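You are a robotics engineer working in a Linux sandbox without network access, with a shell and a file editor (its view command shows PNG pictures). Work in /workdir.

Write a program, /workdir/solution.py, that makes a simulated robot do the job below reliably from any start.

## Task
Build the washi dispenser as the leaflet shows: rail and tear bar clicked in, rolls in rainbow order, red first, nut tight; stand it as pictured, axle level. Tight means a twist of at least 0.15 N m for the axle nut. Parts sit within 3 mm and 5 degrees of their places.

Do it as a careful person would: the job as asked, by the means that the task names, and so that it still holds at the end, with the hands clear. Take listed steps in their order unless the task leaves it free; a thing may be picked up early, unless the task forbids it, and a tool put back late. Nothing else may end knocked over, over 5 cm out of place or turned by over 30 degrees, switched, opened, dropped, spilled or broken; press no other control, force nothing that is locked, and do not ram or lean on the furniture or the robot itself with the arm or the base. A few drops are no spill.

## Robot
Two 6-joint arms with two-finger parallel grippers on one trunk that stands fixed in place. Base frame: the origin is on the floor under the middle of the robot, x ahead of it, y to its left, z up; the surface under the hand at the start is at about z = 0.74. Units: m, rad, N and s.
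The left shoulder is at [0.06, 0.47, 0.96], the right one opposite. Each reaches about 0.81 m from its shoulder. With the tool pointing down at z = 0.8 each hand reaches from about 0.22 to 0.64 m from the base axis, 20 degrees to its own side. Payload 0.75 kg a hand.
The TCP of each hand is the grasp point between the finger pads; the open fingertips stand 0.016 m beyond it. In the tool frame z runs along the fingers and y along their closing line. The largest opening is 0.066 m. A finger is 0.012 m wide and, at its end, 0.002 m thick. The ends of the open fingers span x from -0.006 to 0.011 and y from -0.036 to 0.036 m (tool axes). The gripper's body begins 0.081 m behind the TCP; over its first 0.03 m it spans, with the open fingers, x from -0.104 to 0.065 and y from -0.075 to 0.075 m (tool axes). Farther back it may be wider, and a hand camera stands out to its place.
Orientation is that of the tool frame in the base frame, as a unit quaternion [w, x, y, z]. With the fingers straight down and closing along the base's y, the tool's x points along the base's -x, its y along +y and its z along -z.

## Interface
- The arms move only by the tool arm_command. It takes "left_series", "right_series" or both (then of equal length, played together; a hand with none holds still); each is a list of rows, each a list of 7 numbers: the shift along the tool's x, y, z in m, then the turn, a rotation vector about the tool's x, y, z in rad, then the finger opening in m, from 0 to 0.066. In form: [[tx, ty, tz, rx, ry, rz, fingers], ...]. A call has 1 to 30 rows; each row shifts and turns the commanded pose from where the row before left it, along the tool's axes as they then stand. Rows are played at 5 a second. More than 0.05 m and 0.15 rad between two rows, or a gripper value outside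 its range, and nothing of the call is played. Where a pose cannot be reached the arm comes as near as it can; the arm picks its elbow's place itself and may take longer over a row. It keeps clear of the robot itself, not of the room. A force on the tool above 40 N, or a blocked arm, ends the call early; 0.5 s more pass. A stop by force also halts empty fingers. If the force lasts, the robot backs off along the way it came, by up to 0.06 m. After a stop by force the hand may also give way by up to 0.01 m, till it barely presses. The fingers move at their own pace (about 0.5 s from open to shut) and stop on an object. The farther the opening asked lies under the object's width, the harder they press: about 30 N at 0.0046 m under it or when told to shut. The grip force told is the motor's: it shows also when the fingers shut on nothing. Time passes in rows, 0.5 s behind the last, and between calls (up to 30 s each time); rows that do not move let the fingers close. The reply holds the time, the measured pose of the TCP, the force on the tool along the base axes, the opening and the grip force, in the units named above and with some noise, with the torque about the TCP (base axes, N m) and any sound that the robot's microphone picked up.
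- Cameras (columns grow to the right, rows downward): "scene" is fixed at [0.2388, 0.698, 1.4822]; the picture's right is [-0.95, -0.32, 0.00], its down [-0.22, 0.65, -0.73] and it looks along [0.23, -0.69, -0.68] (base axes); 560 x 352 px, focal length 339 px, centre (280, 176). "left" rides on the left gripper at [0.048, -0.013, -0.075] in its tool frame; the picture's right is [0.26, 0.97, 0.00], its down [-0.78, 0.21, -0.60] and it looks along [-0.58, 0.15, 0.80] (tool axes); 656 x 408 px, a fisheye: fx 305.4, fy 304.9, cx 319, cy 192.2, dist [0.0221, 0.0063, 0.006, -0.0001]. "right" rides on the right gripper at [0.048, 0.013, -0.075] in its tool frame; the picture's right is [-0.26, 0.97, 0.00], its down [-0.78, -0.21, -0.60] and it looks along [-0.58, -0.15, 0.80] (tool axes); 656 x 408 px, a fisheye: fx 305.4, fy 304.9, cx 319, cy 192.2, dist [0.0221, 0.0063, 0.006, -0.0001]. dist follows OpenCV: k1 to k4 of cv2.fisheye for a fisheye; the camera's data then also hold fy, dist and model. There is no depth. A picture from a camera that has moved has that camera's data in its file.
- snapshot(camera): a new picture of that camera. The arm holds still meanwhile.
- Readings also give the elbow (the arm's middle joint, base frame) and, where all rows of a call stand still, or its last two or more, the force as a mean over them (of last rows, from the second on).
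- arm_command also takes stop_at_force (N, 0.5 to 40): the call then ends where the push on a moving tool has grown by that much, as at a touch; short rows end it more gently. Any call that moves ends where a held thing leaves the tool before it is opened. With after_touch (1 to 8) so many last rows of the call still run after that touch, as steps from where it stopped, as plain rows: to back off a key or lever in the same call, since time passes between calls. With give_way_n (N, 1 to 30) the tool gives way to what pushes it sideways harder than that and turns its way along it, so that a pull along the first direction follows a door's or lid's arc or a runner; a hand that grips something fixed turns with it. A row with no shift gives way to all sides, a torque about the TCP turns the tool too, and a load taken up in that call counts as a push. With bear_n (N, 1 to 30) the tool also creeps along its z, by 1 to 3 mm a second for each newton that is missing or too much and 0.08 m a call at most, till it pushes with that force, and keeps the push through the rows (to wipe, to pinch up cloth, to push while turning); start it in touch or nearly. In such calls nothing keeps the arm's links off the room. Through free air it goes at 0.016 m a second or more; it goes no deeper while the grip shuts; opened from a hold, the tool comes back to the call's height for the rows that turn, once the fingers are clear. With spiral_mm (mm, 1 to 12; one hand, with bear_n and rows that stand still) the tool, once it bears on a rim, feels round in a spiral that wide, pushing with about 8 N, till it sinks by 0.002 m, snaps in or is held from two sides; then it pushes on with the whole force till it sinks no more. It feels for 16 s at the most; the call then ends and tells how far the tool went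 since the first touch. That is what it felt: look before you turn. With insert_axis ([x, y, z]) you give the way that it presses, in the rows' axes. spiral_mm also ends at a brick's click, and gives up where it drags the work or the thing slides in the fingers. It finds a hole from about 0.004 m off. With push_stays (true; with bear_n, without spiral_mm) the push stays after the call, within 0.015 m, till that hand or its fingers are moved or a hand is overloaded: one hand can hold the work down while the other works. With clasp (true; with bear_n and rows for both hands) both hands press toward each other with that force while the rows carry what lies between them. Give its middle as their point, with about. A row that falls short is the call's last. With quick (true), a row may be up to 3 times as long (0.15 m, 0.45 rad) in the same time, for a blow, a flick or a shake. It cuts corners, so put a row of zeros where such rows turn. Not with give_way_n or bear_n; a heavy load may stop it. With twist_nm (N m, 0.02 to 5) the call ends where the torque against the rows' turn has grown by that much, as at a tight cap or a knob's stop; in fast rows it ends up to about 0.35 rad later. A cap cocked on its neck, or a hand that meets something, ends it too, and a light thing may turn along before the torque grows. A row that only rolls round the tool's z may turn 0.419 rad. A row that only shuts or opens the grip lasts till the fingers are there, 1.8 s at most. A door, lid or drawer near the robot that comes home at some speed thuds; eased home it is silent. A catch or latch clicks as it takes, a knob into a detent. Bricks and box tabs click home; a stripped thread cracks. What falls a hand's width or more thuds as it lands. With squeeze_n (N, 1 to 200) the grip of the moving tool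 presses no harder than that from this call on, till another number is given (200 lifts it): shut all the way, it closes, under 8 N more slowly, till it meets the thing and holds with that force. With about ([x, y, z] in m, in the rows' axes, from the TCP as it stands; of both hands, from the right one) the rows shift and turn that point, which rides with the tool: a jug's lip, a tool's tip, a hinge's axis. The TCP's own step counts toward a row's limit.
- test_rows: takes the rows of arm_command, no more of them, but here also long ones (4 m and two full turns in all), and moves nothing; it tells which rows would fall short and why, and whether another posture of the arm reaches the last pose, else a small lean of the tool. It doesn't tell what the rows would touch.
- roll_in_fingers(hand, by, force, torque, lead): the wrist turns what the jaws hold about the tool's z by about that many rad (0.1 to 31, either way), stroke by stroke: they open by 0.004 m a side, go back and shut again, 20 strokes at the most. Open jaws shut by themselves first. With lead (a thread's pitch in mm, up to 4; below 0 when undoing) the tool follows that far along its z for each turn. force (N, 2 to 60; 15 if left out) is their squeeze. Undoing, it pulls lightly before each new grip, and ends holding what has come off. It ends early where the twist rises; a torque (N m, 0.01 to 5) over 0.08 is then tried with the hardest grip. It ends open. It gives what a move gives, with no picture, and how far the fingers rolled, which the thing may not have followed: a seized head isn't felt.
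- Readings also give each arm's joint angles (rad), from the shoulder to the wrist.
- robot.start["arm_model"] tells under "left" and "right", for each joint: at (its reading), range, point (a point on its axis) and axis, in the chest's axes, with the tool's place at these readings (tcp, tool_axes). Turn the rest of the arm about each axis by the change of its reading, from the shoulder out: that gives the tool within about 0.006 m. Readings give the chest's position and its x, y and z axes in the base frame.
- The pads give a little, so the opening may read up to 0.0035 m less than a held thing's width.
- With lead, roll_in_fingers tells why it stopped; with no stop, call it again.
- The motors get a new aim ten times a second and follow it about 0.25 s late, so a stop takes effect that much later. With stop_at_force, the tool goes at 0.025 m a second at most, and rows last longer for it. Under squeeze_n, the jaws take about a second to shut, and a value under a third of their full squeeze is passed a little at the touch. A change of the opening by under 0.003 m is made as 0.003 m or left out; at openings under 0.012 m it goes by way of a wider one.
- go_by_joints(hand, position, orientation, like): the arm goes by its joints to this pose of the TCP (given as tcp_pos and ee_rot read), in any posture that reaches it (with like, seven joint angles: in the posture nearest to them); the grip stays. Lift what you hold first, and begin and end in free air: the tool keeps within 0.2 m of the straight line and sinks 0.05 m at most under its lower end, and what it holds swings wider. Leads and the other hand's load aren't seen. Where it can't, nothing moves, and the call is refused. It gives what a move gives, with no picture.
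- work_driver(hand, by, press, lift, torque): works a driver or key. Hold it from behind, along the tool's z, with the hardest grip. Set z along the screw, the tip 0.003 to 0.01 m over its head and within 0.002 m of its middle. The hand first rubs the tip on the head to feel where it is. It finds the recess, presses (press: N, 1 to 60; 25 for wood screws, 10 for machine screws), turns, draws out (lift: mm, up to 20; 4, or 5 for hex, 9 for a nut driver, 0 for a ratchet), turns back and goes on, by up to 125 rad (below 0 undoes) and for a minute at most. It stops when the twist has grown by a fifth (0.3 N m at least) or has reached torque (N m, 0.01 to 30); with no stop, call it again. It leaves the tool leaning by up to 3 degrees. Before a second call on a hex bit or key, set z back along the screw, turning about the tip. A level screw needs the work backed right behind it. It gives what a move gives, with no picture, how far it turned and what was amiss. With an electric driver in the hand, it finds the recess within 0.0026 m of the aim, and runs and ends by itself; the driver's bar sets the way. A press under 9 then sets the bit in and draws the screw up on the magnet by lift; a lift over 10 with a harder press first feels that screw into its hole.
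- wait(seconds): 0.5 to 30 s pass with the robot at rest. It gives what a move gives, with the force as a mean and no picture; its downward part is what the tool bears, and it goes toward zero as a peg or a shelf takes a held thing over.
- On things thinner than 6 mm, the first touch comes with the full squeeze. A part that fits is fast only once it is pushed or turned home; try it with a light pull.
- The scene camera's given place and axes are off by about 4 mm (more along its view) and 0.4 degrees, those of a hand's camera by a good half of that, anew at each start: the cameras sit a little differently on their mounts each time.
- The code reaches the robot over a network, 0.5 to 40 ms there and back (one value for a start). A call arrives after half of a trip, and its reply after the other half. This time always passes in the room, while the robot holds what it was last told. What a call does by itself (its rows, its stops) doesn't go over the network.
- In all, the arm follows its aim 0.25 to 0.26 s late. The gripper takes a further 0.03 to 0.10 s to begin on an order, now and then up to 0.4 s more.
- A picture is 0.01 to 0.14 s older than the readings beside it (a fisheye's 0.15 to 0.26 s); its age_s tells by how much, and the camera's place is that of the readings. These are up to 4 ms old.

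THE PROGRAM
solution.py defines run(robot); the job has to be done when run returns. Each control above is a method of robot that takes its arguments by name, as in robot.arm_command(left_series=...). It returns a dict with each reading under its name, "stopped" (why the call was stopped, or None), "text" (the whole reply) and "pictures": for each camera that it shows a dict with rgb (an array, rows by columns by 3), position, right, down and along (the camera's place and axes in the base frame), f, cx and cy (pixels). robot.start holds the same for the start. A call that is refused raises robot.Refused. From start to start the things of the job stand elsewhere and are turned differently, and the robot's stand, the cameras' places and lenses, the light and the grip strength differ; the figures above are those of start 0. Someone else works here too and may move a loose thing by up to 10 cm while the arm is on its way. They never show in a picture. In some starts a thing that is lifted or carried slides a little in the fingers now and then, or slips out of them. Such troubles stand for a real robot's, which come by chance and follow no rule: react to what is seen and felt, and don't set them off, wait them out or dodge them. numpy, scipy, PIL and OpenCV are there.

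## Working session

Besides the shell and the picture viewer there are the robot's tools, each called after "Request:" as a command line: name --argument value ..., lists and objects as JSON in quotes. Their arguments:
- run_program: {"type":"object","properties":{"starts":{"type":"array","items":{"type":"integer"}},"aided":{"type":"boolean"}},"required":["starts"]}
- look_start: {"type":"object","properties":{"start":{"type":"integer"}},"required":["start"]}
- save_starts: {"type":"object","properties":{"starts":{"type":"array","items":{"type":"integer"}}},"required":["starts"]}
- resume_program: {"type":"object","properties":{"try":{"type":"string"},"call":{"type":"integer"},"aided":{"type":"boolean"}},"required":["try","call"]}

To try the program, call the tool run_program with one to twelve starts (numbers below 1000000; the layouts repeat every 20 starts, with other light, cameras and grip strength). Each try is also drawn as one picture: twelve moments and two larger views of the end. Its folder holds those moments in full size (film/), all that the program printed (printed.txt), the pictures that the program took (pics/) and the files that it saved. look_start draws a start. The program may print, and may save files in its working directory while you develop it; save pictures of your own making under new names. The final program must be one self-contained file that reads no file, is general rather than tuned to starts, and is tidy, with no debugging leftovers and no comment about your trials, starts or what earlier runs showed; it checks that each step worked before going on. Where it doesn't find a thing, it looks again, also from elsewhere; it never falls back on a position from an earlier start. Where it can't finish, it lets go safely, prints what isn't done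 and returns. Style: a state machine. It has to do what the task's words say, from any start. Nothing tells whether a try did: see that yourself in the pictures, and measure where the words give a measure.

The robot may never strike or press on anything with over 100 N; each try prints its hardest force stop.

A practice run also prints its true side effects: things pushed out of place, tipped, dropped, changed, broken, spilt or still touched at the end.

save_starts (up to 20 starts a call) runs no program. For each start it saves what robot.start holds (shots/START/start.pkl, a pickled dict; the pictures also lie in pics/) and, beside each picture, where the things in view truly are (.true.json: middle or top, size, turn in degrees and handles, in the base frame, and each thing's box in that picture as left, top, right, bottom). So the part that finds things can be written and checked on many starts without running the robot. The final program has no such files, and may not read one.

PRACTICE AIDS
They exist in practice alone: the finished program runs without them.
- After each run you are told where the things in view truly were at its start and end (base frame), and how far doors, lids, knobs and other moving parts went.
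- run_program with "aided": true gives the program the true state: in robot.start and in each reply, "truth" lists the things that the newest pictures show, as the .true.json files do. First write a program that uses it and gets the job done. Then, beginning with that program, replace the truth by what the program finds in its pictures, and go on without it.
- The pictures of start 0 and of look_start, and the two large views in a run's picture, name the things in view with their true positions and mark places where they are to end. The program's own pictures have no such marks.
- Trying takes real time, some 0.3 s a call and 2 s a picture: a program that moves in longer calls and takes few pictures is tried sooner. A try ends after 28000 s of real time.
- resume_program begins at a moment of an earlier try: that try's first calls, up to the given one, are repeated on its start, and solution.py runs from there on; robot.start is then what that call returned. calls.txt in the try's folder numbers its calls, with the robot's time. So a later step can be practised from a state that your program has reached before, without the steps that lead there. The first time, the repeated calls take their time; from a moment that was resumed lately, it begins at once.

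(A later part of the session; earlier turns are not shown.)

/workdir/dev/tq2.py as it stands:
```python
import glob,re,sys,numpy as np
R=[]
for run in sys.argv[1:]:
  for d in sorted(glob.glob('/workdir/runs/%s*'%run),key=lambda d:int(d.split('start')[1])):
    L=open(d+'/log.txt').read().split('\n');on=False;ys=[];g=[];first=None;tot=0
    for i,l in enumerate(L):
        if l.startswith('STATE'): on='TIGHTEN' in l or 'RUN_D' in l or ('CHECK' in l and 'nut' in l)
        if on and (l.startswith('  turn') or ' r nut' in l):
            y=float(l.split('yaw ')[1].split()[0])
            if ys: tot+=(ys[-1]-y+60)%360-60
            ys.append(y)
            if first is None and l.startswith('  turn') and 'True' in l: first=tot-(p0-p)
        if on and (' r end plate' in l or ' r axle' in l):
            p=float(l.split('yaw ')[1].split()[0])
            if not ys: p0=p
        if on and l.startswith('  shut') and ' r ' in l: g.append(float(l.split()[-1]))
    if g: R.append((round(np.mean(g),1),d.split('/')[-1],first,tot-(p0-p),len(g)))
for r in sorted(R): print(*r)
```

```bash
cd /workdir; cat src/00_head.py src/30_arm.py
```

```text
"""Builds the washi tape dispenser with two soft arms and their hand cameras.

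Models of the parts are fitted to the edges in each picture. One Kalman filter
turns these fits into the places of the parts, the offsets of the joints and
the seats of the cameras. A state machine goes through the leaflet's steps and
checks each of them before it goes on.
"""
from dataclasses import dataclass
from enum import Enum
from functools import cache

import cv2
import numpy as np
from scipy.spatial import ConvexHull
from scipy.spatial.transform import Rotation

MM = 0.001
DEG = np.pi / 180
X, Y, Z = np.eye(3)
TABLE = 0.74
MAT = TABLE + 6 * MM
BENCH = ((0.15, 0.72), (-0.56, 0.56))
OPEN = 0.066
SIDES = ("left", "right")


# --------------------------------------------------------------------- poses

def pose(shift=(0, 0, 0), turn=(0, 0, 0)):
    """A 4 x 4 pose from a position and a rotation vector."""
    result = np.eye(4)
    result[:3, :3] = cv2.Rodrigues(np.array(turn, float))[0]
    result[:3, 3] = shift
    return result


def turned(turn, about=(0, 0, 0)):
    """A rotation about a point."""
    return pose(about, turn) @ pose(-np.asarray(about, float))


def inverse(frame):
    result = np.eye(4)
    result[:3, :3] = frame[:3, :3].T
    result[:3, 3] = -frame[:3, :3].T @ frame[:3, 3]
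    return result


def carry(frame, points):
    return np.asarray(points) @ frame[:3, :3].T + frame[:3, 3]


def turn_of(frame):
    return Rotation.from_matrix(frame[:3, :3]).as_rotvec()


def yaw_of(frame):
    return np.arctan2(frame[1, 0], frame[0, 0])


def upright(frame):
    """The base's axes at a frame's origin, as that frame sees them."""
    return pose(turn=-turn_of(frame))


def lean_of(frame):
    return np.arccos(np.clip(frame[2, 2], -1, 1))


def wrap(angle):
    return (angle + np.pi) % (2 * np.pi) - np.pi


def length(vectors):
    return np.linalg.norm(vectors, axis=-1)


def unit(vectors):
    return vectors / (length(vectors)[..., None] + 1e-12)


def heading(angle):
    return np.array([np.cos(angle), np.sin(angle), 0.0])


def adjoint(frame):
    """Takes a small motion (shift, turn) from a frame's axes to its parent's."""
    result = np.zeros((6, 6))
    result[:3, :3] = result[3:, 3:] = frame[:3, :3]
    result[:3, 3:] = np.cross(frame[:3, 3], frame[:3, :3].T).T
    return result


def spread(shift, turn, about=np.eye(4)):
    """The covariance of a pose that is this unsure (mm, degrees) in the frame `about`."""
    sigma = np.r_[np.broadcast_to(shift, 3) * MM, np.broadcast_to(turn, 3) * DEG]
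    return adjoint(about) @ np.diag(sigma ** 2) @ adjoint(about).T


# ---------------------------------------------------------------- kinematics

class Chain:
    """The six joints of an arm, which turn about z, y, y, z, y, z."""

    AXES = (Z, Y, Y, Z, Y, Z)
    UPPER_ARM, FOREARM, HAND = np.array([0.0595, 0, 0.3]), 0.3, 0.2
    LINKS = (0 * Z, UPPER_ARM, FOREARM * Z, 0 * Z, 0 * Z, HAND * Z)
    LOW = np.array([-3.05, -1.81, 0.62, -1.3, -1.83, -3.05])
    HIGH = np.array([3.05, 1.22, 3.10, 1.3, 2.19, 3.05])

    def __init__(self, shoulder):
        self.shoulder = np.array(shoulder)

    def forward(self, joints):
        """The tool's pose, and the motion that each joint gives it."""
        frame, screws = pose(self.shoulder), []
        for angle, axis, link in zip(joints, self.AXES, self.LINKS):
            along = frame[:3, :3] @ axis
            screws.append(np.r_[np.cross(frame[:3, 3], along), along])
            frame = frame @ pose(turn=angle * axis) @ pose(link)
        return frame, np.array(screws).T

    def solve(self, tool, least_bend=0.0):
        """The joints for a pose, elbow up; the tool stays short of one that is too far."""
        wrist = tool[:3, 3] - self.HAND * tool[:3, 2] - self.shoulder
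        upper = length(self.UPPER_ARM)
        crank = np.arctan2(self.UPPER_ARM[0], self.UPPER_ARM[2])
        cosine = (wrist @ wrist - upper ** 2 - self.FOREARM ** 2) / (2 * upper * self.FOREARM)
        bend = np.arccos(np.clip(cosine, -1, np.cos(least_bend)))
        swing = np.arctan2(wrist[1], wrist[0])
        lift = (np.arctan2(length(wrist[:2]), wrist[2]) - crank
                - np.arctan2(self.FOREARM * np.sin(bend), upper + self.FOREARM * np.cos(bend)))
        rest = inverse(pose(turn=swing * Z) @ pose(turn=(lift + bend + crank) * Y)) @ tool
        way = np.copysign(1, rest[0, 2])
        return np.array([swing, lift, bend + crank, np.arctan2(way * rest[1, 2], way * rest[0, 2]),
                         way * lean_of(rest), np.arctan2(way * rest[2, 1], -way * rest[2, 0])])

    def margin(self, joints):
        """How far the joints are from their ends and from a straight wrist."""
        return min(np.min(joints - self.LOW), np.min(self.HIGH - joints), joints[4] - 0.2)


# -------------------------------------------------------------------- motion

class Setback(Exception):
    """A step did not go as planned."""


def grip_pose(tips, yaw, tilt=0.0):
    """The tool with its finger tips at a point; they point down, and by `tilt` toward `yaw`."""
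    return pose(tips, yaw * Z) @ pose(turn=(np.pi - tilt) * Y) @ pose(-TIPS)


def raised(frame, height):
    return pose(height * MM * Z) @ frame


class Arm:
    """Moves one hand to true poses.

    `plan` holds the readings that the joints should have. The aim that is sent leads it by the
    joints' friction and by a bias that is learnt from where the hand comes to rest.
    """

    STIFFNESS = np.array([43, 265, 227, 10, 37, 10])
    RUN_UP = np.array([4, 9, 6, 0, -12, 4]) * 1e-3

    def __init__(self, robot, world, side):
        self.robot, self.world, self.side, self.chain = robot, world, side, world.chains[side]
        self.plan = self.aim = self.joints
        self.bias, self.way = np.zeros(6), np.zeros(6)
        self.grip, self.reply = OPEN, robot.start

    @property
    def joints(self):
        return self.world.joints[self.side]

    @property
    def tool(self):
        return self.world.where(self.side)

    @property
    def tips(self):
        return carry(self.tool, TIPS)

    @property
    def planned(self):
        return self.world.hand(self.side, self.plan)[0]

    @property
    def opening(self):
        return self.world.openings[self.side]

    def bearing(self, point):
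        return np.arctan2(*(point - self.chain.shoulder)[1::-1])

    def margin(self, *tools):
        return min(self.chain.margin(self.world.joints_for(self.side, tool)) for tool in tools)

    def reaches(self, *tools):
        return self.margin(*tools) > 0.08

    def leaning(self, tips, yaw, least=0):
        """The most upright tool that reaches a point, and some way above it."""
        for tilt in range(least, 45, 3):
            tool = grip_pose(tips, yaw, tilt * DEG)
            if self.margin(tool, raised(tool, 25)) > 0.15:
                return tool
        raise Setback(f"the {self.side} hand does not reach")

    def viewing(self, point, turn=0, tilt=0, distance=0.32, rise=0.2):
        """The tool whose camera looks at a point, which shows by `rise` above the picture's middle."""
        tool = grip_pose(point, self.bearing(point) + turn * DEG, tilt * DEG)
        camera = tool @ self.world.mounts[self.side]
        tool = pose(point - carry(camera, distance * unit(Z - rise * Y))) @ tool
        wrist = carry(tool, -Chain.HAND * Z)
        cramped = max(0, 0.15 - (wrist - self.chain.shoulder) @ heading(self.bearing(point)))
        return pose(cramped * heading(self.bearing(point)) + max(0, 0.92 - tool[2, 3]) * Z) @ tool

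    def picture(self):
        if self.side not in self.world.pictures:
            data = self.robot.snapshot(camera=self.side)["pictures"][self.side]
            self.world.pictures[self.side] = Picture(self.side, data)
        return self.world.pictures[self.side]

    def take(self, reply):
        self.reply = reply
        self.world.read(reply)

    def rows(self, before, after):
        """The rows that lead from one joint aim to another."""
        step = inverse(self.chain.forward(before)[0]) @ self.chain.forward(after)[0]
        if length(step[:3, 3]) < 0.045 and length(turn_of(step)) < 0.145 and length(after - before) < 0.5:
            return [[*map(float, step[:3, 3]), *map(float, turn_of(step)), float(self.grip)]]
        return self.rows(before, (before + after) / 2) + self.rows((before + after) / 2, after)

    def send(self, aims, **options):
        """Plays joint aims, a row or more for each."""
        rows = [row for ends in zip((self.aim, *aims), aims) for row in self.rows(*ends)]
        self.aim = aims[-1]
        for first in range(0, len(rows), 30):
            self.take(self.robot.arm_command(**{self.side + "_series": rows[first:first + 30]}, **options))
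            self.check()

    def check(self):
        if self.reply["stopped"] or "out of reach" in self.reply["text"]:
            self.plan = self.aim = self.joints
            raise Setback(f"the {self.side} hand was stopped: {self.reply['stopped'] or 'out of reach'}")

    def lead(self, joints, push=0.0):
        """The aim that takes the joints from the plan on to these readings, and pushes down (N)."""
        self.way, self.plan = np.clip(self.way + (joints - self.plan) / 1e-3, -1, 1), joints
        lever = length((self.chain.forward(joints)[0][:3, 3] - self.chain.shoulder)[:2])
        friction = self.way * [4, 26 * lever, 8, 1.5, 1.5, 5] * 1e-3
        return joints + self.bias + friction - (push and push * self.slopes()[2] / self.STIFFNESS)

    def follow(self, path, learn=0.0, **options):
        self.send([self.lead(joints) for joints in (*path, path[-1])], **options)
        lag = self.plan - self.joints
        self.bias = self.bias + learn * lag / max(1, np.max(np.abs(lag)) / 0.025)

    def line(self, start, goal, step):
        """The readings along a straight line between two poses, every so many mm."""
        turn, shift = turn_of(goal @ inverse(start)), goal[:3, 3] - start[:3, 3]
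        count = int(max(length(shift), 0.3 * length(turn)) / MM / step) + 1
        path = np.array([self.world.joints_for(self.side, pose(share * shift) @ turned(share * turn, start[:3, 3]) @ start)
                         for share in np.linspace(0, 1, count + 1)])
        if np.max(np.abs(np.diff(path[:, 5]))) > 3:
            path[:, 5] = np.linspace(path[0, 5], path[-1, 5], count + 1)
        path[:, 5] = np.clip(path[:, 5], Chain.LOW[5], Chain.HIGH[5])
        return path[1:]

    def move(self, *goals, step=25, learn=0.0, **options):
        """Goes through poses on straight lines."""
        path = [joints for ends in zip((self.planned, *goals), goals) for joints in self.line(*ends, step)]
        self.follow(path, learn, **options)

    def swing(self, goal):
        """Goes to a pose joint by joint, which also works through a straight wrist."""
        aim = self.lead(self.world.joints_for(self.side, goal))
        tool, mirror = self.chain.forward(aim)[0], -1 if self.side == "left" else 1
        change = np.insert((aim - self.joints) * [mirror, 1, 1, mirror, 1, mirror], 2, 0)
        self.plan = self.joints
        self.take(self.robot.go_by_joints(
            hand=self.side, position=tool[:3, 3].tolist(),
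            orientation=np.roll(Rotation.from_matrix(tool[:3, :3]).as_quat(), 1).tolist(),
            like=(self.reply[self.side + "_joint angles"] + change).tolist()))
        self.check()
        self.plan, self.aim = self.world.joints_for(self.side, goal), aim

    def travel(self, goal, height):
        """Goes to a pose, crossing over with the finger tips at least this high."""
        if np.max(np.abs(self.world.joints_for(self.side, goal) - self.plan)) < 0.02:
            return
        over = [pose(max(0, height - carry(tool, TIPS)[2]) * Z) @ tool for tool in (self.planned, goal)]
        self.move(*over, goal, step=30, learn=0.5)

    def hop(self, goal, learn=0.0):
        """Backs off a little and comes down on a pose, so that each joint always arrives the same way."""
        joints = self.world.joints_for(self.side, goal)
        self.follow([joints - share * self.RUN_UP for share in (1, 1, 0.6, 0.3, 0)], learn)

    def miss(self, goal, point=TIPS):
        return (carry(self.tool, point) - carry(goal, point)) / MM

    def settle(self, goal, point=TIPS, within=1.0):
        """Hops in free air until a point of the tool is within so many mm of its goal."""
        bias = self.bias
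            self.hop(goal, learn=max(0.3, 0.8 - 0.25 * tried))
            if length(self.miss(goal, point) * [1, 1, 0.6]) < within * (1 + 0.1 * tried):
                return
            if length(self.slopes() @ (self.bias - bias)) > 16 * MM:
                break
        self.bias = bias
        raise Setback(f"the {self.side} hand does not get to its place")

    def slopes(self):
        """How the finger tips move with each joint."""
        return (adjoint(pose(-self.tips)) @ self.chain.forward(self.joints)[1])[:3]

    def press(self, goal, forces, wiggle=0):
        """Pushes straight down with one force after the other, keeping over a pose. Yields after each."""
        drift = np.zeros(6)
        for force in forces:
            drift[:3] -= 0.5 * np.linalg.solve(self.slopes()[:, :3], self.miss(goal) * [MM, MM, 0])
            self.plan = self.world.joints_for(self.side, raised(goal, self.miss(goal)[2]))
            aim = self.lead(self.plan, force) + drift
            turns = (0.5, 1, 0.5, 0, -0.5, -1, -0.5, 0) if wiggle else (0,)
            self.send([(self.aim + aim) / 2, aim, *(aim + [0, 0, 0, 0, 0, turn * wiggle * DEG] for turn in turns)])
            yield force

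    def sink(self, goal, force, most, wiggle=0):
        """Comes down on a pose and pushes lightly until the hand rests. Tells how many mm it sank below."""
        self.hop(goal)
        sunk = -np.inf
        for _ in self.press(goal, [force] * 8, wiggle):
            before, sunk = sunk, -self.miss(goal)[2]
            if sunk > most or sunk < before + 0.5:
                break
        return sunk

    def ease(self):
        """Stops pushing."""
        self.send([self.lead(self.plan)] * 2)

    def fingers(self, opening, squeeze=200):
        self.grip = opening
        self.send([self.aim] * 3, squeeze_n=squeeze)
```

```bash
cd /workdir; cat src/40_bench.py
```

```text
# -------------------------------------------------------------------- skills

@cache
def hand_points(opening):
    """Points on the fingers and under the gripper's body, in the tool's frame, and the room that each needs."""
    shares = np.array([(a, b, c) for a in np.linspace(0, 1, 5) for b in (0, 1) for c in (0, 0.08, 0.16, 0.3, 0.5, 0.75, 1)])
    across, out, up = shares.T[:, :, None]
    fingers = []
    for sign in (-1, 1):
        tip, root = Finger(sign, opening).corners.reshape(2, 4, 3)
        corners = [(1 - up) * low + up * high for low, high in zip(tip, root)]
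        fingers.append(corners[0] + across * (corners[1] - corners[0]) + out * (corners[3] - corners[0]))
    body = [(x, y, -81) for x in range(-104, 66, 12) for y in range(-72, 73, 12)]
    camera = [(x, y, -58) for x in range(30, 70, 12) for y in range(-30, 31, 12)]
    points = np.vstack([*fingers, np.array(body + camera) * MM])
    return points, np.where(points[:, 2] < -50 * MM, 8 * MM, 0)


class Bench:
    """What the two hands can do with the parts: see, find, fetch, thread and set down."""

    OVERHEAD = TABLE + 150 * MM
    FACING = -58 * DEG

    def __init__(self, robot):
        self.world = World(robot.start)
        self.left, self.right = self.arms = [Arm(robot, self.world, side) for side in SIDES]
        self.homes, self.last_seen = {}, {}

    def hands_for(self, name):
        """The hand that works on a part, and the one that looks on."""
        return self.arms if PARTS[name].side == "left" else self.arms[::-1]

    def load(self, arm):
        """The part that a hand has taken, if any."""
        return next((name for name in self.world.anchors if self.world.parents[name] == arm.side), None)

    def holds(self, arm, name):
        return self.load(arm) == name and -2.5 < arm.opening / MM - PARTS[name].width < 4

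    def lose(self, name):
        self.last_seen[name] = self.world.where(name)[:3, 3]
        self.world.forget(name)

    def site(self, yaw=FACING, ahead=0.0, outline=PLATE):
        """The place between the trays that suits both arms best."""
        x = max(self.world.where("parts tray")[0, 3] - 0.09, 0.33) + ahead
        corners = np.c_[outline, np.zeros(len(outline))]

        def cost(frame):
            gap = min(self.world.gap(tray, carry(frame, corners)).min() for tray in TRAYS)
            left, right = (length((frame[:3, 3] - arm.chain.shoulder)[:2]) for arm in self.arms)
            return max(left, right + 0.05) + 3 * max(0, 0.02 - gap)

        return min((pose((x, y, TABLE), yaw * Z) for y in np.arange(-0.15, 0.15, 0.005)), key=cost)

    # moving

    def travel(self, arm, goal):
        """Takes a hand and its load to a pose, over all that stands on the bench."""
        name = self.load(arm)
        hang = max(0, arm.tips[2] - self.world.where(name)[2, 3]) if name else 0
        arm.travel(goal, self.OVERHEAD + hang)

    def stand_by(self, arm):
        """Takes a hand out of the other's way, to where its camera sees the dispenser."""
        goal = arm.viewing(carry(self.site(), (-0.02, 0, 0.06)), tilt=25, distance=0.38, rise=0)
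        if arm.plan[4] < 0:
            arm.fingers(OPEN)
            arm.move(raised(arm.planned, (self.OVERHEAD - arm.tips[2]) / MM + 50), step=10)
            arm.swing(goal)
        self.open(arm)
        self.travel(arm, goal)

    def open(self, arm):
        if not self.load(arm) and arm.grip < OPEN:
            self.travel(arm, raised(arm.planned, max(0, self.OVERHEAD - arm.tips[2]) / MM))
            arm.fingers(OPEN)

    # seeing

    def guesses(self, name):
        """How a thing may have moved since it was last seen."""
        anchor, parent = self.world.anchors[name], self.world.parents[name]
        if parent in SIDES:
            grip, down = inverse(anchor) @ pose(TIPS), -self.world.where(parent)[2, :3]
            slid = spread([2, 0.5, 3], [2, 7, 2], grip)
            return [(anchor, spread(0.3, 0.7, grip))] + [(pose(way * MM * down) @ anchor, slid) for way in (0, 5, 10, 16, -6)]
        if parent:
            return [(anchor, spread(0.1, 0.2)), (anchor, spread([0.4, 0.4, 2], [1, 3, 0.3]))]
        return [(anchor, spread([size, size, 0], [0, 0, size], upright(anchor))) for size in (0.1, 4)]

    def look(self, arm, name):
        """Whether a hand's camera shows a thing near where it was; None if it cannot tell."""
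        return self.world.see(arm.picture(), name, self.guesses(name), reach=40 if name in TRAYS else 16)

    def watch(self, name):
        """Looks at a thing with both cameras. False if it should show and does not."""
        seen = [self.look(arm, name) for arm in self.arms]
        return True in seen or False not in seen

    def track(self, name):
        """Looks at the axle or the dispenser. If it has gone from its place, finds it and tells False."""
        if self.watch(name):
            return True
        self.last_seen[name] = self.world.where(name)[:3, 3]
        self.find(name)
        return False

    def nudged(self, size=1.0):
        """Allows for the dispenser having been touched."""
        self.world.loosen("axle", spread([size, size, 0], [0, 0, size], upright(self.world.where("axle"))))

    def spot(self, arm, name):
        """Searches a hand's picture for a part, anywhere on the bench."""
        world, picture, camera = self.world, arm.picture(), self.world.camera(arm.side)[0]
        frames = [self.homes[name]] if name in self.homes else []
        roofed = world.knows("end plate") and world.parents["end plate"] == name
        for rest, period in [] if name in STANDS else [(np.eye(4), PARTS[name].period)] + RESTS.get(name, []):
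            yaws = np.arange(0, period or 1, 6) * DEG
            for frame in matches(picture, camera, world.models["dispenser" if roofed else name], rest, yaws, MAT, 2 * MM):
                ray = frame[:3, 3] - camera[:3, 3]
                frames.append(pose((world.floor(frame[:3, 3]) - MAT) * ray / ray[2]) @ frame)
        others = [world.where(other)[:3, 3] for other in world.anchors
                  if other in PARTS and name not in (other, world.parents[other])]
        frames = [frame for frame in frames if all(length(frame[:3, 3] - other) > 20 * MM for other in others)
                  and (name not in RAINBOW or tape_colour(picture, inverse(camera) @ frame) == name)]
        if not frames:
            return False
        unsure = [6, 6, 8 if name == "end plate" else 0.3], [0.3, 0.3, 4]
        known = world.knows(name)
        if not known:
            world.put(name, frames[0], spread(0, 1.5 if name in STANDS else 0))
        found = world.see(picture, name, [(frame, spread(*unsure, upright(frame))) for frame in frames], 0.7)
        if not (found or known):
            world.forget(name)
        return found

    def find(self, name):
        """Looks for a part from one place after the other."""
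        own, other = self.hands_for(name)
        trays = {arm: self.world.where(tray)[:3, 3] for arm, tray in zip(self.arms, TRAYS)}
        middle = [self.site(ahead=ahead)[:3, 3] for ahead in (0.12, 0)]
        views = [(own, trays[own]), *((arm, point) for arm in (own, other) for point in middle), (other, trays[other])]
        if name in self.last_seen:
            views.insert(0, (own, np.r_[self.last_seen[name][:2], TABLE]))
        for turn in (0, 45, -45):
            for arm, point in views:
                self.stand_by(other if arm is own else own)
                self.open(arm)
                self.travel(arm, arm.viewing(point, turn))
                if self.spot(arm, name):
                    self.stand_by(other)
                    return
        raise Setback(f"the {name} is nowhere to be seen")

    # handling

    def clearance(self, tool, opening, solids=None):
        """How many mm a hand at this pose keeps off the things that stand on the bench."""
        points, room = hand_points(opening * MM)
        solids = solids or self.world.solids(np.eye(4), but=(*SIDES, *map(self.load, self.arms)))
        points = carry(tool, points)
        return min(np.min(np.max(points @ planes[:, :3].T + planes[:, 3], axis=1) - room) for planes in solids) / MM

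    def choose_grasp(self, arm, name, destination):
        """The best tool pose for taking a part, in the part's frame; `destination` tells where it leads."""
        part, frame = PARTS[name], self.world.where(name)
        solids = self.world.solids(np.eye(4), but=SIDES)
        tips = carry(frame, np.array(part.grip) * MM)
        yaws = yaw_of(frame) + np.arange(part.facing, part.facing + 360, 180 if part.flat else 15) * DEG
        best, chosen = -np.inf, None
        for tilt in range(0, 50, 4):
            lowest = self.world.floor(tips) + (2 + 5 * np.sin(tilt * DEG)) * MM
            for yaw in yaws:
                worth = -tilt - 4 * abs(wrap(yaw - arm.bearing(tips)))
                tool = grip_pose(np.r_[tips[:2], max(tips[2], lowest)], yaw, tilt * DEG)
                if worth <= best or not arm.reaches(tool, raised(tool, part.lift)):
                    continue
                margin = arm.margin(tool, destination(inverse(frame) @ tool))
                worth -= 50 * np.clip(0.35 - margin, 0, 0.35) + 60 * (margin < 0.1)
                worth -= 25 * max(0, 3 - self.clearance(tool, part.opening, solids))
                if worth > best:
                    best, chosen = worth, inverse(frame) @ tool
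        if chosen is None:
            raise Setback(f"the {name} is out of reach")
        return chosen

    def approach(self, arm, name, grasp):
        """Brings the open fingers down round a part. False as soon as it is not where it was."""
        def goal(height=0):
            return raised(self.world.where(name) @ grasp, height)

        self.travel(arm, goal(55))
        if not self.look(arm, name):
            return False
        arm.fingers(PARTS[name].opening * MM)
        arm.settle(goal(42 if PARTS[name].grip[2] > 50 else 24), within=1.5)
        if self.look(arm, name) is False:
            return False
        arm.move(goal(5), step=10)
        arm.settle(goal(), within=1.2)
        if self.look(arm, name) is False:
            return False
        if length(arm.miss(goal())) > 1.8:
            arm.settle(goal(), within=1.2)
        return True

    def fetch(self, name, destination):
        """Takes a part and lifts it clear."""
        world, part, (arm, other) = self.world, PARTS[name], self.hands_for(name)
        self.stand_by(other)
        for _ in range(3):
            self.open(arm)
            if not world.knows(name):
                self.find(name)
            grasp = self.choose_grasp(arm, name, destination)
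            if self.approach(arm, name, grasp):
                break
            self.last_seen[name] = world.where(name)[:3, 3]
            self.find(name)
        else:
            raise Setback(f"the {name} does not show from near")
        arm.fingers(0, part.squeeze)
        self.homes[name], held = world.where(name), world.where(name, arm.side)
        grip = carry(grasp, TIPS)
        world.put(name, pose((TIPS - carry(held, grip)) * Y) @ held, spread(1, 2, pose(grip)), arm.side)
        self.check_hold(arm, name)
        arm.move(raised(arm.planned, part.lift), step=6)
        self.check_hold(arm, name)

    def shift(self, name, yaw, ahead=0.0, outline=PLATE):
        """Carries the axle or the dispenser low over the bench to its site, in stages if need be."""
        world, arm, site, lift = self.world, self.right, self.site(yaw, ahead, outline), PARTS[name].lift
        for _ in range(4):
            if not world.knows(name):
                self.find(name)
            if not self.holds(arm, name):
                off = inverse(site) @ world.where(name)
                if length(off[:3, 3]) < 20 * MM and length(turn_of(off)) < 15 * DEG:
                    return
                self.fetch(name, lambda grasp: raised(site @ grasp, lift))
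            grasp = inverse(world.where(name, arm.side))
            turns = sorted(np.arange(-180, 180, 30) * DEG, key=abs)
            stages = (self.site(yaw + turn, ahead + more, outline) for more in (0, 0.06, 0.12) for turn in turns)
            stage = next((stage for stage in stages if arm.reaches(stage @ grasp)), self.homes[name])
            arm.move(raised(stage @ grasp, lift), step=10, learn=0.5)
            self.set_down(arm, name, stage)
            self.track(name)
        raise Setback(f"the {name} does not get to its place")

    def check_hold(self, arm, name):
        if not self.holds(arm, name):
            raise Setback(f"the {name} is not in the fingers")

    def let_go(self, arm, name, frame, parent=None):
        """Opens the fingers on a part that is now at this pose, and lifts them off it."""
        arm.ease()
        arm.fingers(PARTS[name].opening * MM)
        self.world.put(name, frame, spread([0.5, 0.5, 1], 1) if parent else spread([2, 2, 0.2], [0.05, 0.05, 2]), parent)
        arm.move(raised(arm.planned, max(20, (self.OVERHEAD - arm.tips[2]) / MM)), step=10)

    def set_down(self, arm, name, frame):
        """Puts a held part on the bench, from just above this pose."""
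        self.look(arm, name)
        goal = frame @ inverse(self.world.where(name, arm.side))
        arm.move(raised(goal, 8), step=8)
        arm.sink(raised(goal, 1), 1.5, 6)
        self.let_go(arm, name, frame)

    def put_back(self, arm, name):
        self.travel(arm, raised(self.homes[name] @ inverse(self.world.where(name, arm.side)), PARTS[name].lift))
        self.set_down(arm, name, self.homes[name])

    def seat(self, name, held):
        """A part's pose in the dispenser, given how it sits in the hand."""
        part = PARTS[name]
        yaw = yaw_of(grip_pose(0 * Z, part.facing * DEG) @ held) / DEG
        if part.period:
            yaw = part.period * round(yaw / part.period)
        return pose(np.array(part.seat) * MM, yaw * DEG * Z)

    def over_seat(self, name, held, height):
        """The tool that holds a part over its seat, with its foot at this height (mm)."""
        return raised(self.world.where("axle") @ self.seat(name, held), height - PARTS[name].seat[2]) @ inverse(held)

    def thread(self, arm, name):
        """Starts a held part on the axle or in its socket, by light pecks that spread out.

        A rod first touches the plate beside its socket, which gives the level that it must sink below.
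        """
        world, part = self.world, PARTS[name]

        def goal(height):
            return self.over_seat(name, world.where(name, arm.side), height)

        def take_aim():
            self.check_hold(arm, name)
            if not self.track("axle"):
                raise Setback("the dispenser has moved")
            if not self.watch(name):
                raise Setback(f"the {name} does not show in the hand")
            if not arm.reaches(goal(part.mouth)):
                raise Setback(f"the {name} sits askew in the fingers")

        self.nudged(0.5)
        self.travel(arm, goal(145))
        take_aim()
        arm.move(goal(145), goal(part.mouth + 22))
        take_aim()
        rod, level = name in STANDS, -np.inf
        for tried in range(-rod, 12):
            aside = 0.5 * np.sqrt(max(0, tried - 3)) * heading(2.4 * tried)
            aside = pose(MM * (aside if tried >= 0 else 8 * world.where("axle")[:3, 1]))
            arm.move(aside @ goal(part.mouth + 8), step=8)
            arm.settle(aside @ goal(part.mouth + 3.5), world.where(name, arm.side)[:3, 3], within=1.4)
            take_aim()
            sunk = arm.sink(aside @ goal(part.mouth), 2.5, 25 if rod else 5)
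            self.check_hold(arm, name)
            if (arm.tips[2] < level - 3.5 * MM) if rod else sunk > min(3, (part.mouth - part.seat[2]) / 3):
                return
            if rod:
                level = max(level, arm.tips[2])
                world.anchors[name] = world.anchors[name] @ pose((sunk - 0.5) * MM * Z)
            arm.move(raised(arm.planned, 6), step=3)
            self.nudged(0.5)
        raise Setback(f"the {name} does not go on")
```

Request:
run_program --starts '[1,7,10,18]' --aided true

```text
start 1: the program ran to its end; ended at 826 s after 495 calls; force stops 0; side effects: none; picture: runs/043_start1/film.png
truly, at the start (base frame, m): dispenser axle middle [0.398, -0.081, 0.8], turned 158.0 degrees; red striped washi roll middle [0.455, 0.24, 0.753], turned -1.0 degrees; orange striped washi roll middle [0.524, 0.243, 0.753], turned 100.0 degrees; yellow striped washi roll middle [0.503, 0.128, 0.753], turned 162.0 degrees; green striped washi roll middle [0.317, 0.327, 0.753], turned 37.0 degrees; blue striped washi roll middle [0.416, 0.32, 0.753], turned 56.0 degrees; purple striped washi roll middle [0.348, 0.14, 0.753], turned 91.0 degrees; end plate middle [0.387, -0.279, 0.762], turned -94.0 degrees; tear bar middle [0.501, -0.371, 0.8], turned -94.0 degrees; foot rail middle [0.508, -0.273, 0.8], turned -94.0 degrees; axle nut middle [0.465, -0.281, 0.751], turned -101.0 degrees; dispenser parts tray middle [0.435, -0.318, 0.755], turned -94.0 degrees; tape tray middle [0.422, 0.227, 0.745], turned -92.0 degrees; dispenser leaflet middle [0.72, -0.076, 0.873], turned -91.0 degrees
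truly, at the end (base frame, m): dispenser axle middle [0.339, -0.01, 0.8], turned -57.0 degrees; red striped washi roll middle [0.455, 0.24, 0.753], turned -1.0 degrees; orange striped washi roll middle [0.524, 0.243, 0.753], turned 100.0 degrees; yellow striped washi roll middle [0.503, 0.128, 0.753], turned 162.0 degrees; green striped washi roll middle [0.317, 0.327, 0.753], turned 37.0 degrees; blue striped washi roll middle [0.416, 0.32, 0.753], turned 56.0 degrees; purple striped washi roll middle [0.348, 0.14, 0.753], turned 91.0 degrees; end plate middle [0.338, -0.011, 0.845], turned -58.0 degrees; tear bar middle [0.324, 0.023, 0.796], turned -56.0 degrees; foot rail middle [0.313, -0.001, 0.796], turned -108.0 degrees; axle nut middle [0.35, -0.022, 0.855], turned -136.0 degrees; tape tray middle [0.422, 0.227, 0.745], turned -92.0 degrees; dispenser parts tray middle [0.434, -0.318, 0.755], turned -94.0 degrees; dispenser leaflet middle [0.72, -0.076, 0.873], turned -91.0 degrees
halt

start 7: the program ran to its end; ended at 788 s after 466 calls; force stops 0; side effects: none; picture: runs/043_start7/film.png
truly, at the start (base frame, m): dispenser axle middle [0.305, -0.04, 0.8], turned 105.0 degrees; red striped washi roll middle [0.468, 0.339, 0.753], turned -117.0 degrees; orange striped washi roll middle [0.316, 0.303, 0.753], turned -147.0 degrees; yellow striped washi roll middle [0.498, 0.246, 0.753], turned -91.0 degrees; green striped washi roll middle [0.276, 0.402, 0.753], turned 9.0 degrees; blue striped washi roll middle [0.445, 0.419, 0.753], turned 106.0 degrees; purple striped washi roll middle [0.395, 0.246, 0.753], turned 8.0 degrees; end plate middle [0.338, -0.242, 0.762], turned -90.0 degrees; tear bar middle [0.459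, -0.327, 0.8], turned -90.0 degrees; foot rail middle [0.458, -0.228, 0.8], turned -90.0 degrees; axle nut middle [0.406, -0.192, 0.751], turned 150.0 degrees; tape tray middle [0.397, 0.32, 0.745], turned -84.0 degrees; dispenser parts tray middle [0.389, -0.278, 0.755], turned -90.0 degrees; dispenser leaflet middle [0.679, 0.041, 0.873], turned -91.0 degrees
truly, at the end (base frame, m): dispenser axle middle [0.288, -0.02, 0.8], turned -56.0 degrees; red striped washi roll middle [0.468, 0.339, 0.753], turned -117.0 degrees; orange striped washi roll middle [0.316, 0.303, 0.753], turned -147.0 degrees; yellow striped washi roll middle [0.498, 0.246, 0.753], turned -91.0 degrees; green striped washi roll middle [0.276, 0.402, 0.753], turned 9.0 degrees; blue striped washi roll middle [0.445, 0.419, 0.753], turned 106.0 degrees; purple striped washi roll middle [0.395, 0.246, 0.753], turned 8.0 degrees; end plate middle [0.288, -0.021, 0.845], turned -57.0 degrees; tear bar middle [0.274, 0.013, 0.796], turned -57.0 degrees; foot rail middle [0.262, -0.011, 0.796], turned -113.0 degrees; axle nut middle [0.3, -0.032, 0.855], turned 92.0 degrees; tape tray middle [0.397, 0.32, 0.745], turned -84.0 degrees; dispenser parts tray middle [0.388, -0.278, 0.755], turned -90.0 degrees; dispenser leaflet middle [0.679, 0.041, 0.873], turned -91.0 degrees
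halt

start 10: the program ran to its end; ended at 810 s after 494 calls; force stops 0; side effects: none; picture: runs/043_start10/film.png
truly, at the start (base frame, m): dispenser axle middle [0.414, -0.024, 0.8], turned -27.0 degrees; red striped washi roll middle [0.407, 0.298, 0.753], turned 165.0 degrees; orange striped washi roll middle [0.378, 0.384, 0.753], turned -82.0 degrees; yellow striped washi roll middle [0.508, 0.297, 0.753], turned 165.0 degrees; green striped washi roll middle [0.301, 0.397, 0.753], turned 107.0 degrees; blue striped washi roll middle [0.445, 0.383, 0.753], turned 90.0 degrees; purple striped washi roll middle [0.344, 0.206, 0.753], turned 10.0 degrees; end plate middle [0.356, -0.222, 0.762], turned -91.0 degrees; tear bar middle [0.474, -0.309, 0.8], turned -91.0 degrees; foot rail middle [0.476, -0.21, 0.8], turned -91.0 degrees; axle nut middle [0.294, -0.211, 0.751], turned 91.0 degrees; dispenser parts tray middle [0.405, -0.259, 0.755], turned -91.0 degrees; tape tray middle [0.395, 0.305, 0.745], turned -90.0 degrees; dispenser leaflet middle [0.698, 0.036, 0.873], turned -91.0 degrees
truly, at the end (base frame, m): dispenser axle middle [0.309, -0.022, 0.8], turned -56.0 degrees; red striped washi roll middle [0.407, 0.298, 0.753], turned 165.0 degrees; orange striped washi roll middle [0.378, 0.384, 0.753], turned -82.0 degrees; yellow striped washi roll middle [0.508, 0.297, 0.753], turned 165.0 degrees; green striped washi roll middle [0.301, 0.397, 0.753], turned 107.0 degrees; blue striped washi roll middle [0.445, 0.383, 0.753], turned 90.0 degrees; purple striped washi roll middle [0.344, 0.206, 0.753], turned 10.0 degrees; end plate middle [0.309, -0.023, 0.845], turned -58.0 degrees; tear bar middle [0.294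, 0.011, 0.796], turned -56.0 degrees; foot rail middle [0.283, -0.013, 0.796], turned -121.0 degrees; axle nut middle [0.32, -0.034, 0.855], turned 37.0 degrees; tape tray middle [0.395, 0.305, 0.745], turned -90.0 degrees; dispenser parts tray middle [0.404, -0.259, 0.755], turned -91.0 degrees; dispenser leaflet middle [0.698, 0.036, 0.873], turned -91.0 degrees
halt

start 18: the program ran to its end; ended at 821 s after 493 calls; force stops 0; side effects: none; picture: runs/043_start18/film.png
truly, at the start (base frame, m): dispenser axle middle [0.533, -0.029, 0.8], turned -131.0 degrees; red striped washi roll middle [0.56, 0.285, 0.753], turned 88.0 degrees; orange striped washi roll middle [0.428, 0.281, 0.753], turned 92.0 degrees; yellow striped washi roll middle [0.489, 0.289, 0.753], turned 98.0 degrees; green striped washi roll middle [0.496, 0.378, 0.753], turned 147.0 degrees; blue striped washi roll middle [0.579, 0.345, 0.753], turned 94.0 degrees; purple striped washi roll middle [0.466, 0.208, 0.753], turned 5.0 degrees; end plate middle [0.428, -0.261, 0.762], turned -82.0 degrees; tear bar middle [0.558, -0.329, 0.8], turned -82.0 degrees; foot rail middle [0.545, -0.231, 0.8], turned -82.0 degrees; axle nut middle [0.523, -0.392, 0.751], turned -131.0 degrees; tape tray middle [0.478, 0.283, 0.745], turned -88.0 degrees; dispenser parts tray middle [0.482, -0.29, 0.755], turned -82.0 degrees
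truly, at the end (base frame, m): dispenser axle middle [0.375, -0.005, 0.8], turned -57.0 degrees; red striped washi roll middle [0.56, 0.285, 0.753], turned 88.0 degrees; orange striped washi roll middle [0.428, 0.281, 0.753], turned 92.0 degrees; yellow striped washi roll middle [0.489, 0.289, 0.753], turned 98.0 degrees; green striped washi roll middle [0.496, 0.378, 0.753], turned 147.0 degrees; blue striped washi roll middle [0.579, 0.345, 0.753], turned 94.0 degrees; purple striped washi roll middle [0.466, 0.208, 0.753], turned 5.0 degrees; end plate middle [0.375, -0.006, 0.845], turned -57.0 degrees; tear bar middle [0.361, 0.028, 0.796], turned -55.0 degrees; foot rail middle [0.349, 0.004, 0.796], turned -104.0 degrees; axle nut middle [0.387, -0.017, 0.855], turned 91.0 degrees; dispenser parts tray middle [0.482, -0.29, 0.755], turned -82.0 degrees; tape tray middle [0.478, 0.283, 0.745], turned -88.0 degrees
halt
```

```bash
cd /workdir; for s in 1 7 10 18; do echo == $s; grep -E "EXP|TEXT|SETB|Trace" runs/043_start$s/log.txt | cut -c1-260; done; python3 dev/tq2.py 043
```

```text
== 1
   #143 TEXT ['heard: snap']
   #189 TEXT ['heard: snap']
   #298 TEXT ['heard: pop']
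EXP probe fwd every row is in reach
EXP probe down every row is in reach
   #403 TEXT ['stopped in row 11 (right hand): the torque grew by the amount asked']
   #411 TEXT ['stopped in row 3 (right hand): the torque grew by the amount asked']
   #417 TEXT ['stopped in row 7 (right hand): the torque grew by the amount asked']
EXP 431 RECLICK clicks 1 ([0.74, 0.862], 1) ([0.841, 0.85], 1) ([0.742, 0.85], 1) ([0.742, 0.851], 1)
EXP 436 drawn ([0.74, 0.862], 1) ([0.841, 0.85], 1) ([0.742, 0.85], 1) ([0.742, 0.85], 1)
EXP 458 drawn ([0.74, 0.861], 0) ([0.841, 0.85], 0) ([0.742, 0.85], 0) ([0.746, 0.854], 0)
   #476 TEXT ['heard: snap']
   #487 TEXT ["right hand out of reach, : row 5 (row 5: the arm would meet the robot's body; short by 0.022 m and 0.0 rad)"]
SETBACK #487 the right hand was stopped: out of reach [] @ check < send < follow < move < draw_back < on_reclick
   #489 TEXT ["right hand out of reach, : row 1 (row 1: the arm would meet the robot's body; short by 0.008 m and 0.017 rad)"]
SETBACK #489 the right hand was stopped: out of reach [] @ check < send < ease < on_recover
   #491 TEXT ["right hand out of reach, : row 1 (row 1: the arm would meet the robot's body; short by 0.009 m and 0.017 rad)"]
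SETBACK #491 the right hand was stopped: out of reach [] @ check < send < ease < on_recover
   #493 TEXT ["right hand out of reach, : row 1 (row 1: the arm would meet the robot's body; short by 0.009 m and 0.017 rad)"]
SETBACK #493 the right hand was stopped: out of reach [] @ check < send < ease < on_recover
== 7
   #107 TEXT ['heard: snap']
   #155 TEXT ['heard: snap']
   #262 TEXT ['heard: pop']
EXP probe fwd every row is in reach
EXP probe down every row is in reach
   #376 TEXT ['stopped in row 4 (right hand): the torque grew by the amount asked']
   #383 TEXT ['stopped in row 4 (right hand): the torque grew by the amount asked']
   #389 TEXT ['stopped in row 12 (right hand): the torque grew by the amount asked']
EXP 403 RECLICK clicks 1 ([0.74, 0.861], 0) ([0.841, 0.85], 0) ([0.742, 0.85], 0) ([0.742, 0.85], 0)
EXP 408 drawn ([0.74, 0.861], 0) ([0.841, 0.85], 0) ([0.742, 0.85], 0) ([0.742, 0.85], 0)
   #418 TEXT ["left hand out of reach, : row 4 (row 4: the arm would meet the robot's body; short by 0.012 m and 0.0 rad)"]
SETBACK #418 the left hand was stopped: out of reach [] @ check < send < follow < move < draw_back < on_reclick
EXP 426 RECLICK clicks 0 ([0.74, 0.861], 0) ([0.841, 0.85], 0) ([0.742, 0.85], 0) ([0.742, 0.85], 0)
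   #433 TEXT ["left hand out of reach, : row 4 (row 4: the arm would meet the robot's body; short by 0.012 m and 0.0 rad)"]
SETBACK #433 the left hand was stopped: out of reach [] @ check < send < follow < move < draw_back < on_reclick
EXP 441 RECLICK clicks 0 ([0.74, 0.861], 0) ([0.841, 0.85], 0) ([0.742, 0.85], 0) ([0.742, 0.85], 0)
   #448 TEXT ["left hand out of reach, : row 4 (row 4: the arm would meet the robot's body; short by 0.008 m and 0.0 rad)"]
SETBACK #448 the left hand was stopped: out of reach [] @ check < send < follow < move < draw_back < on_reclick
EXP 456 RECLICK clicks 0 ([0.74, 0.861], 0) ([0.841, 0.85], 0) ([0.742, 0.85], 0) ([0.742, 0.85], 0)
   #464 TEXT ["left hand out of reach, : row 1 (row 1: the arm would meet the robot's body; short by 0.014 m and 0.017 rad)"]
SETBACK #464 the left hand was stopped: out of reach [] @ check < send < follow < hop < settle < draw_back < on_reclick
== 10
   #130 TEXT ['heard: snap']
   #178 TEXT ['heard: snap']
   #289 TEXT ['heard: pop']
EXP probe fwd every row is in reach
EXP probe down every row is in reach
   #391 TEXT ['stopped in row 11 (right hand): the torque grew by the amount asked']
   #398 TEXT ['stopped in row 5 (right hand): the torque grew by the amount asked']
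   #416 TEXT ['stopped in row 3 (right hand): the torque grew by the amount asked']
EXP 430 RECLICK clicks 1 ([0.74, 0.861], 0) ([0.841, 0.85], 0) ([0.742, 0.85], 0) ([0.742, 0.85], 0)
EXP 435 drawn ([0.74, 0.861], 0) ([0.841, 0.85], 0) ([0.742, 0.85], 0) ([0.742, 0.85], 0)
   #446 TEXT ["left hand out of reach, : row 1 (row 1: the arm would meet the robot's body; short by 0.01 m and 0.017 rad)"]
SETBACK #446 the left hand was stopped: out of reach [] @ check < send < follow < hop < settle < draw_back < on_reclick
EXP 454 RECLICK clicks 0 ([0.74, 0.861], 0) ([0.841, 0.85], 0) ([0.742, 0.85], 0) ([0.742, 0.85], 0)
   #462 TEXT ["left hand out of reach, : row 1 (row 1: the arm would meet the robot's body; short by 0.009 m and 0.017 rad)"]
SETBACK #462 the left hand was stopped: out of reach [] @ check < send < follow < hop < settle < draw_back < on_reclick
EXP 470 RECLICK clicks 0 ([0.74, 0.861], 0) ([0.841, 0.85], 0) ([0.742, 0.85], 0) ([0.742, 0.85], 0)
   #477 TEXT ["left hand out of reach, : row 5 (row 5: the arm would meet the robot's body; short by 0.005 m and 0.0 rad)"]
SETBACK #477 the left hand was stopped: out of reach [] @ check < send < follow < move < draw_back < on_reclick
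EXP 485 RECLICK clicks 0 ([0.74, 0.861], 0) ([0.841, 0.85], 0) ([0.742, 0.85], 0) ([0.742, 0.85], 0)
   #492 TEXT ["left hand out of reach, : row 5 (row 5: the arm would meet the robot's body; short by 0.006 m and 0.0 rad)"]
SETBACK #492 the left hand was stopped: out of reach [] @ check < send < follow < move < draw_back < on_reclick
== 18
   #116 TEXT ['heard: snap']
   #164 TEXT ['heard: snap']
   #280 TEXT ['heard: pop']
EXP probe fwd every row is in reach
EXP probe down every row is in reach
   #394 TEXT ['stopped in row 6 (right hand): the torque grew by the amount asked']
   #402 TEXT ['stopped in row 3 (right hand): the torque grew by the amount asked']
   #408 TEXT ['stopped in row 7 (right hand): the torque grew by the amount asked']
EXP 426 RECLICK clicks 1 ([0.74, 0.862], 1) ([0.841, 0.85], 1) ([0.742, 0.85], 1) ([0.742, 0.85], 1)
EXP 431 drawn ([0.74, 0.862], 1) ([0.841, 0.85], 1) ([0.742, 0.85], 1) ([0.742, 0.85], 1)
   #446 TEXT ['heard: snap']
EXP 449 drawn ([0.74, 0.863], 1) ([0.841, 0.852], 1) ([0.743, 0.851], 1) ([0.744, 0.852], 1)
   #485 TEXT ["right hand out of reach, : row 1 (row 1: the arm would meet the robot's body; short by 0.003 m and 0.07 rad)"]
SETBACK #485 the right hand was stopped: out of reach [] @ check < send < follow < move < draw_back < on_reclick
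   #487 TEXT ["right hand out of reach, : row 1 (row 1: the arm would meet the robot's body; short by 0.006 m and 0.017 rad)"]
SETBACK #487 the right hand was stopped: out of reach [] @ check < send < ease < on_recover
   #489 TEXT ["right hand out of reach, : row 1 (row 1: the arm would meet the robot's body; short by 0.007 m and 0.017 rad)"]
SETBACK #489 the right hand was stopped: out of reach [] @ check < send < ease < on_recover
   #491 TEXT ["right hand out of reach, : row 1 (row 1: the arm would meet the robot's body; short by 0.007 m and 0.017 rad)"]
SETBACK #491 the right hand was stopped: out of reach [] @ check < send < ease < on_recover
20.2 043_start7 2215.0 2268.0 16
23.0 043_start1 2235.0 2254.0 16
24.0 043_start10 2235.0 2261.0 18
32.9 043_start18 2222.0 2287.0 16
```

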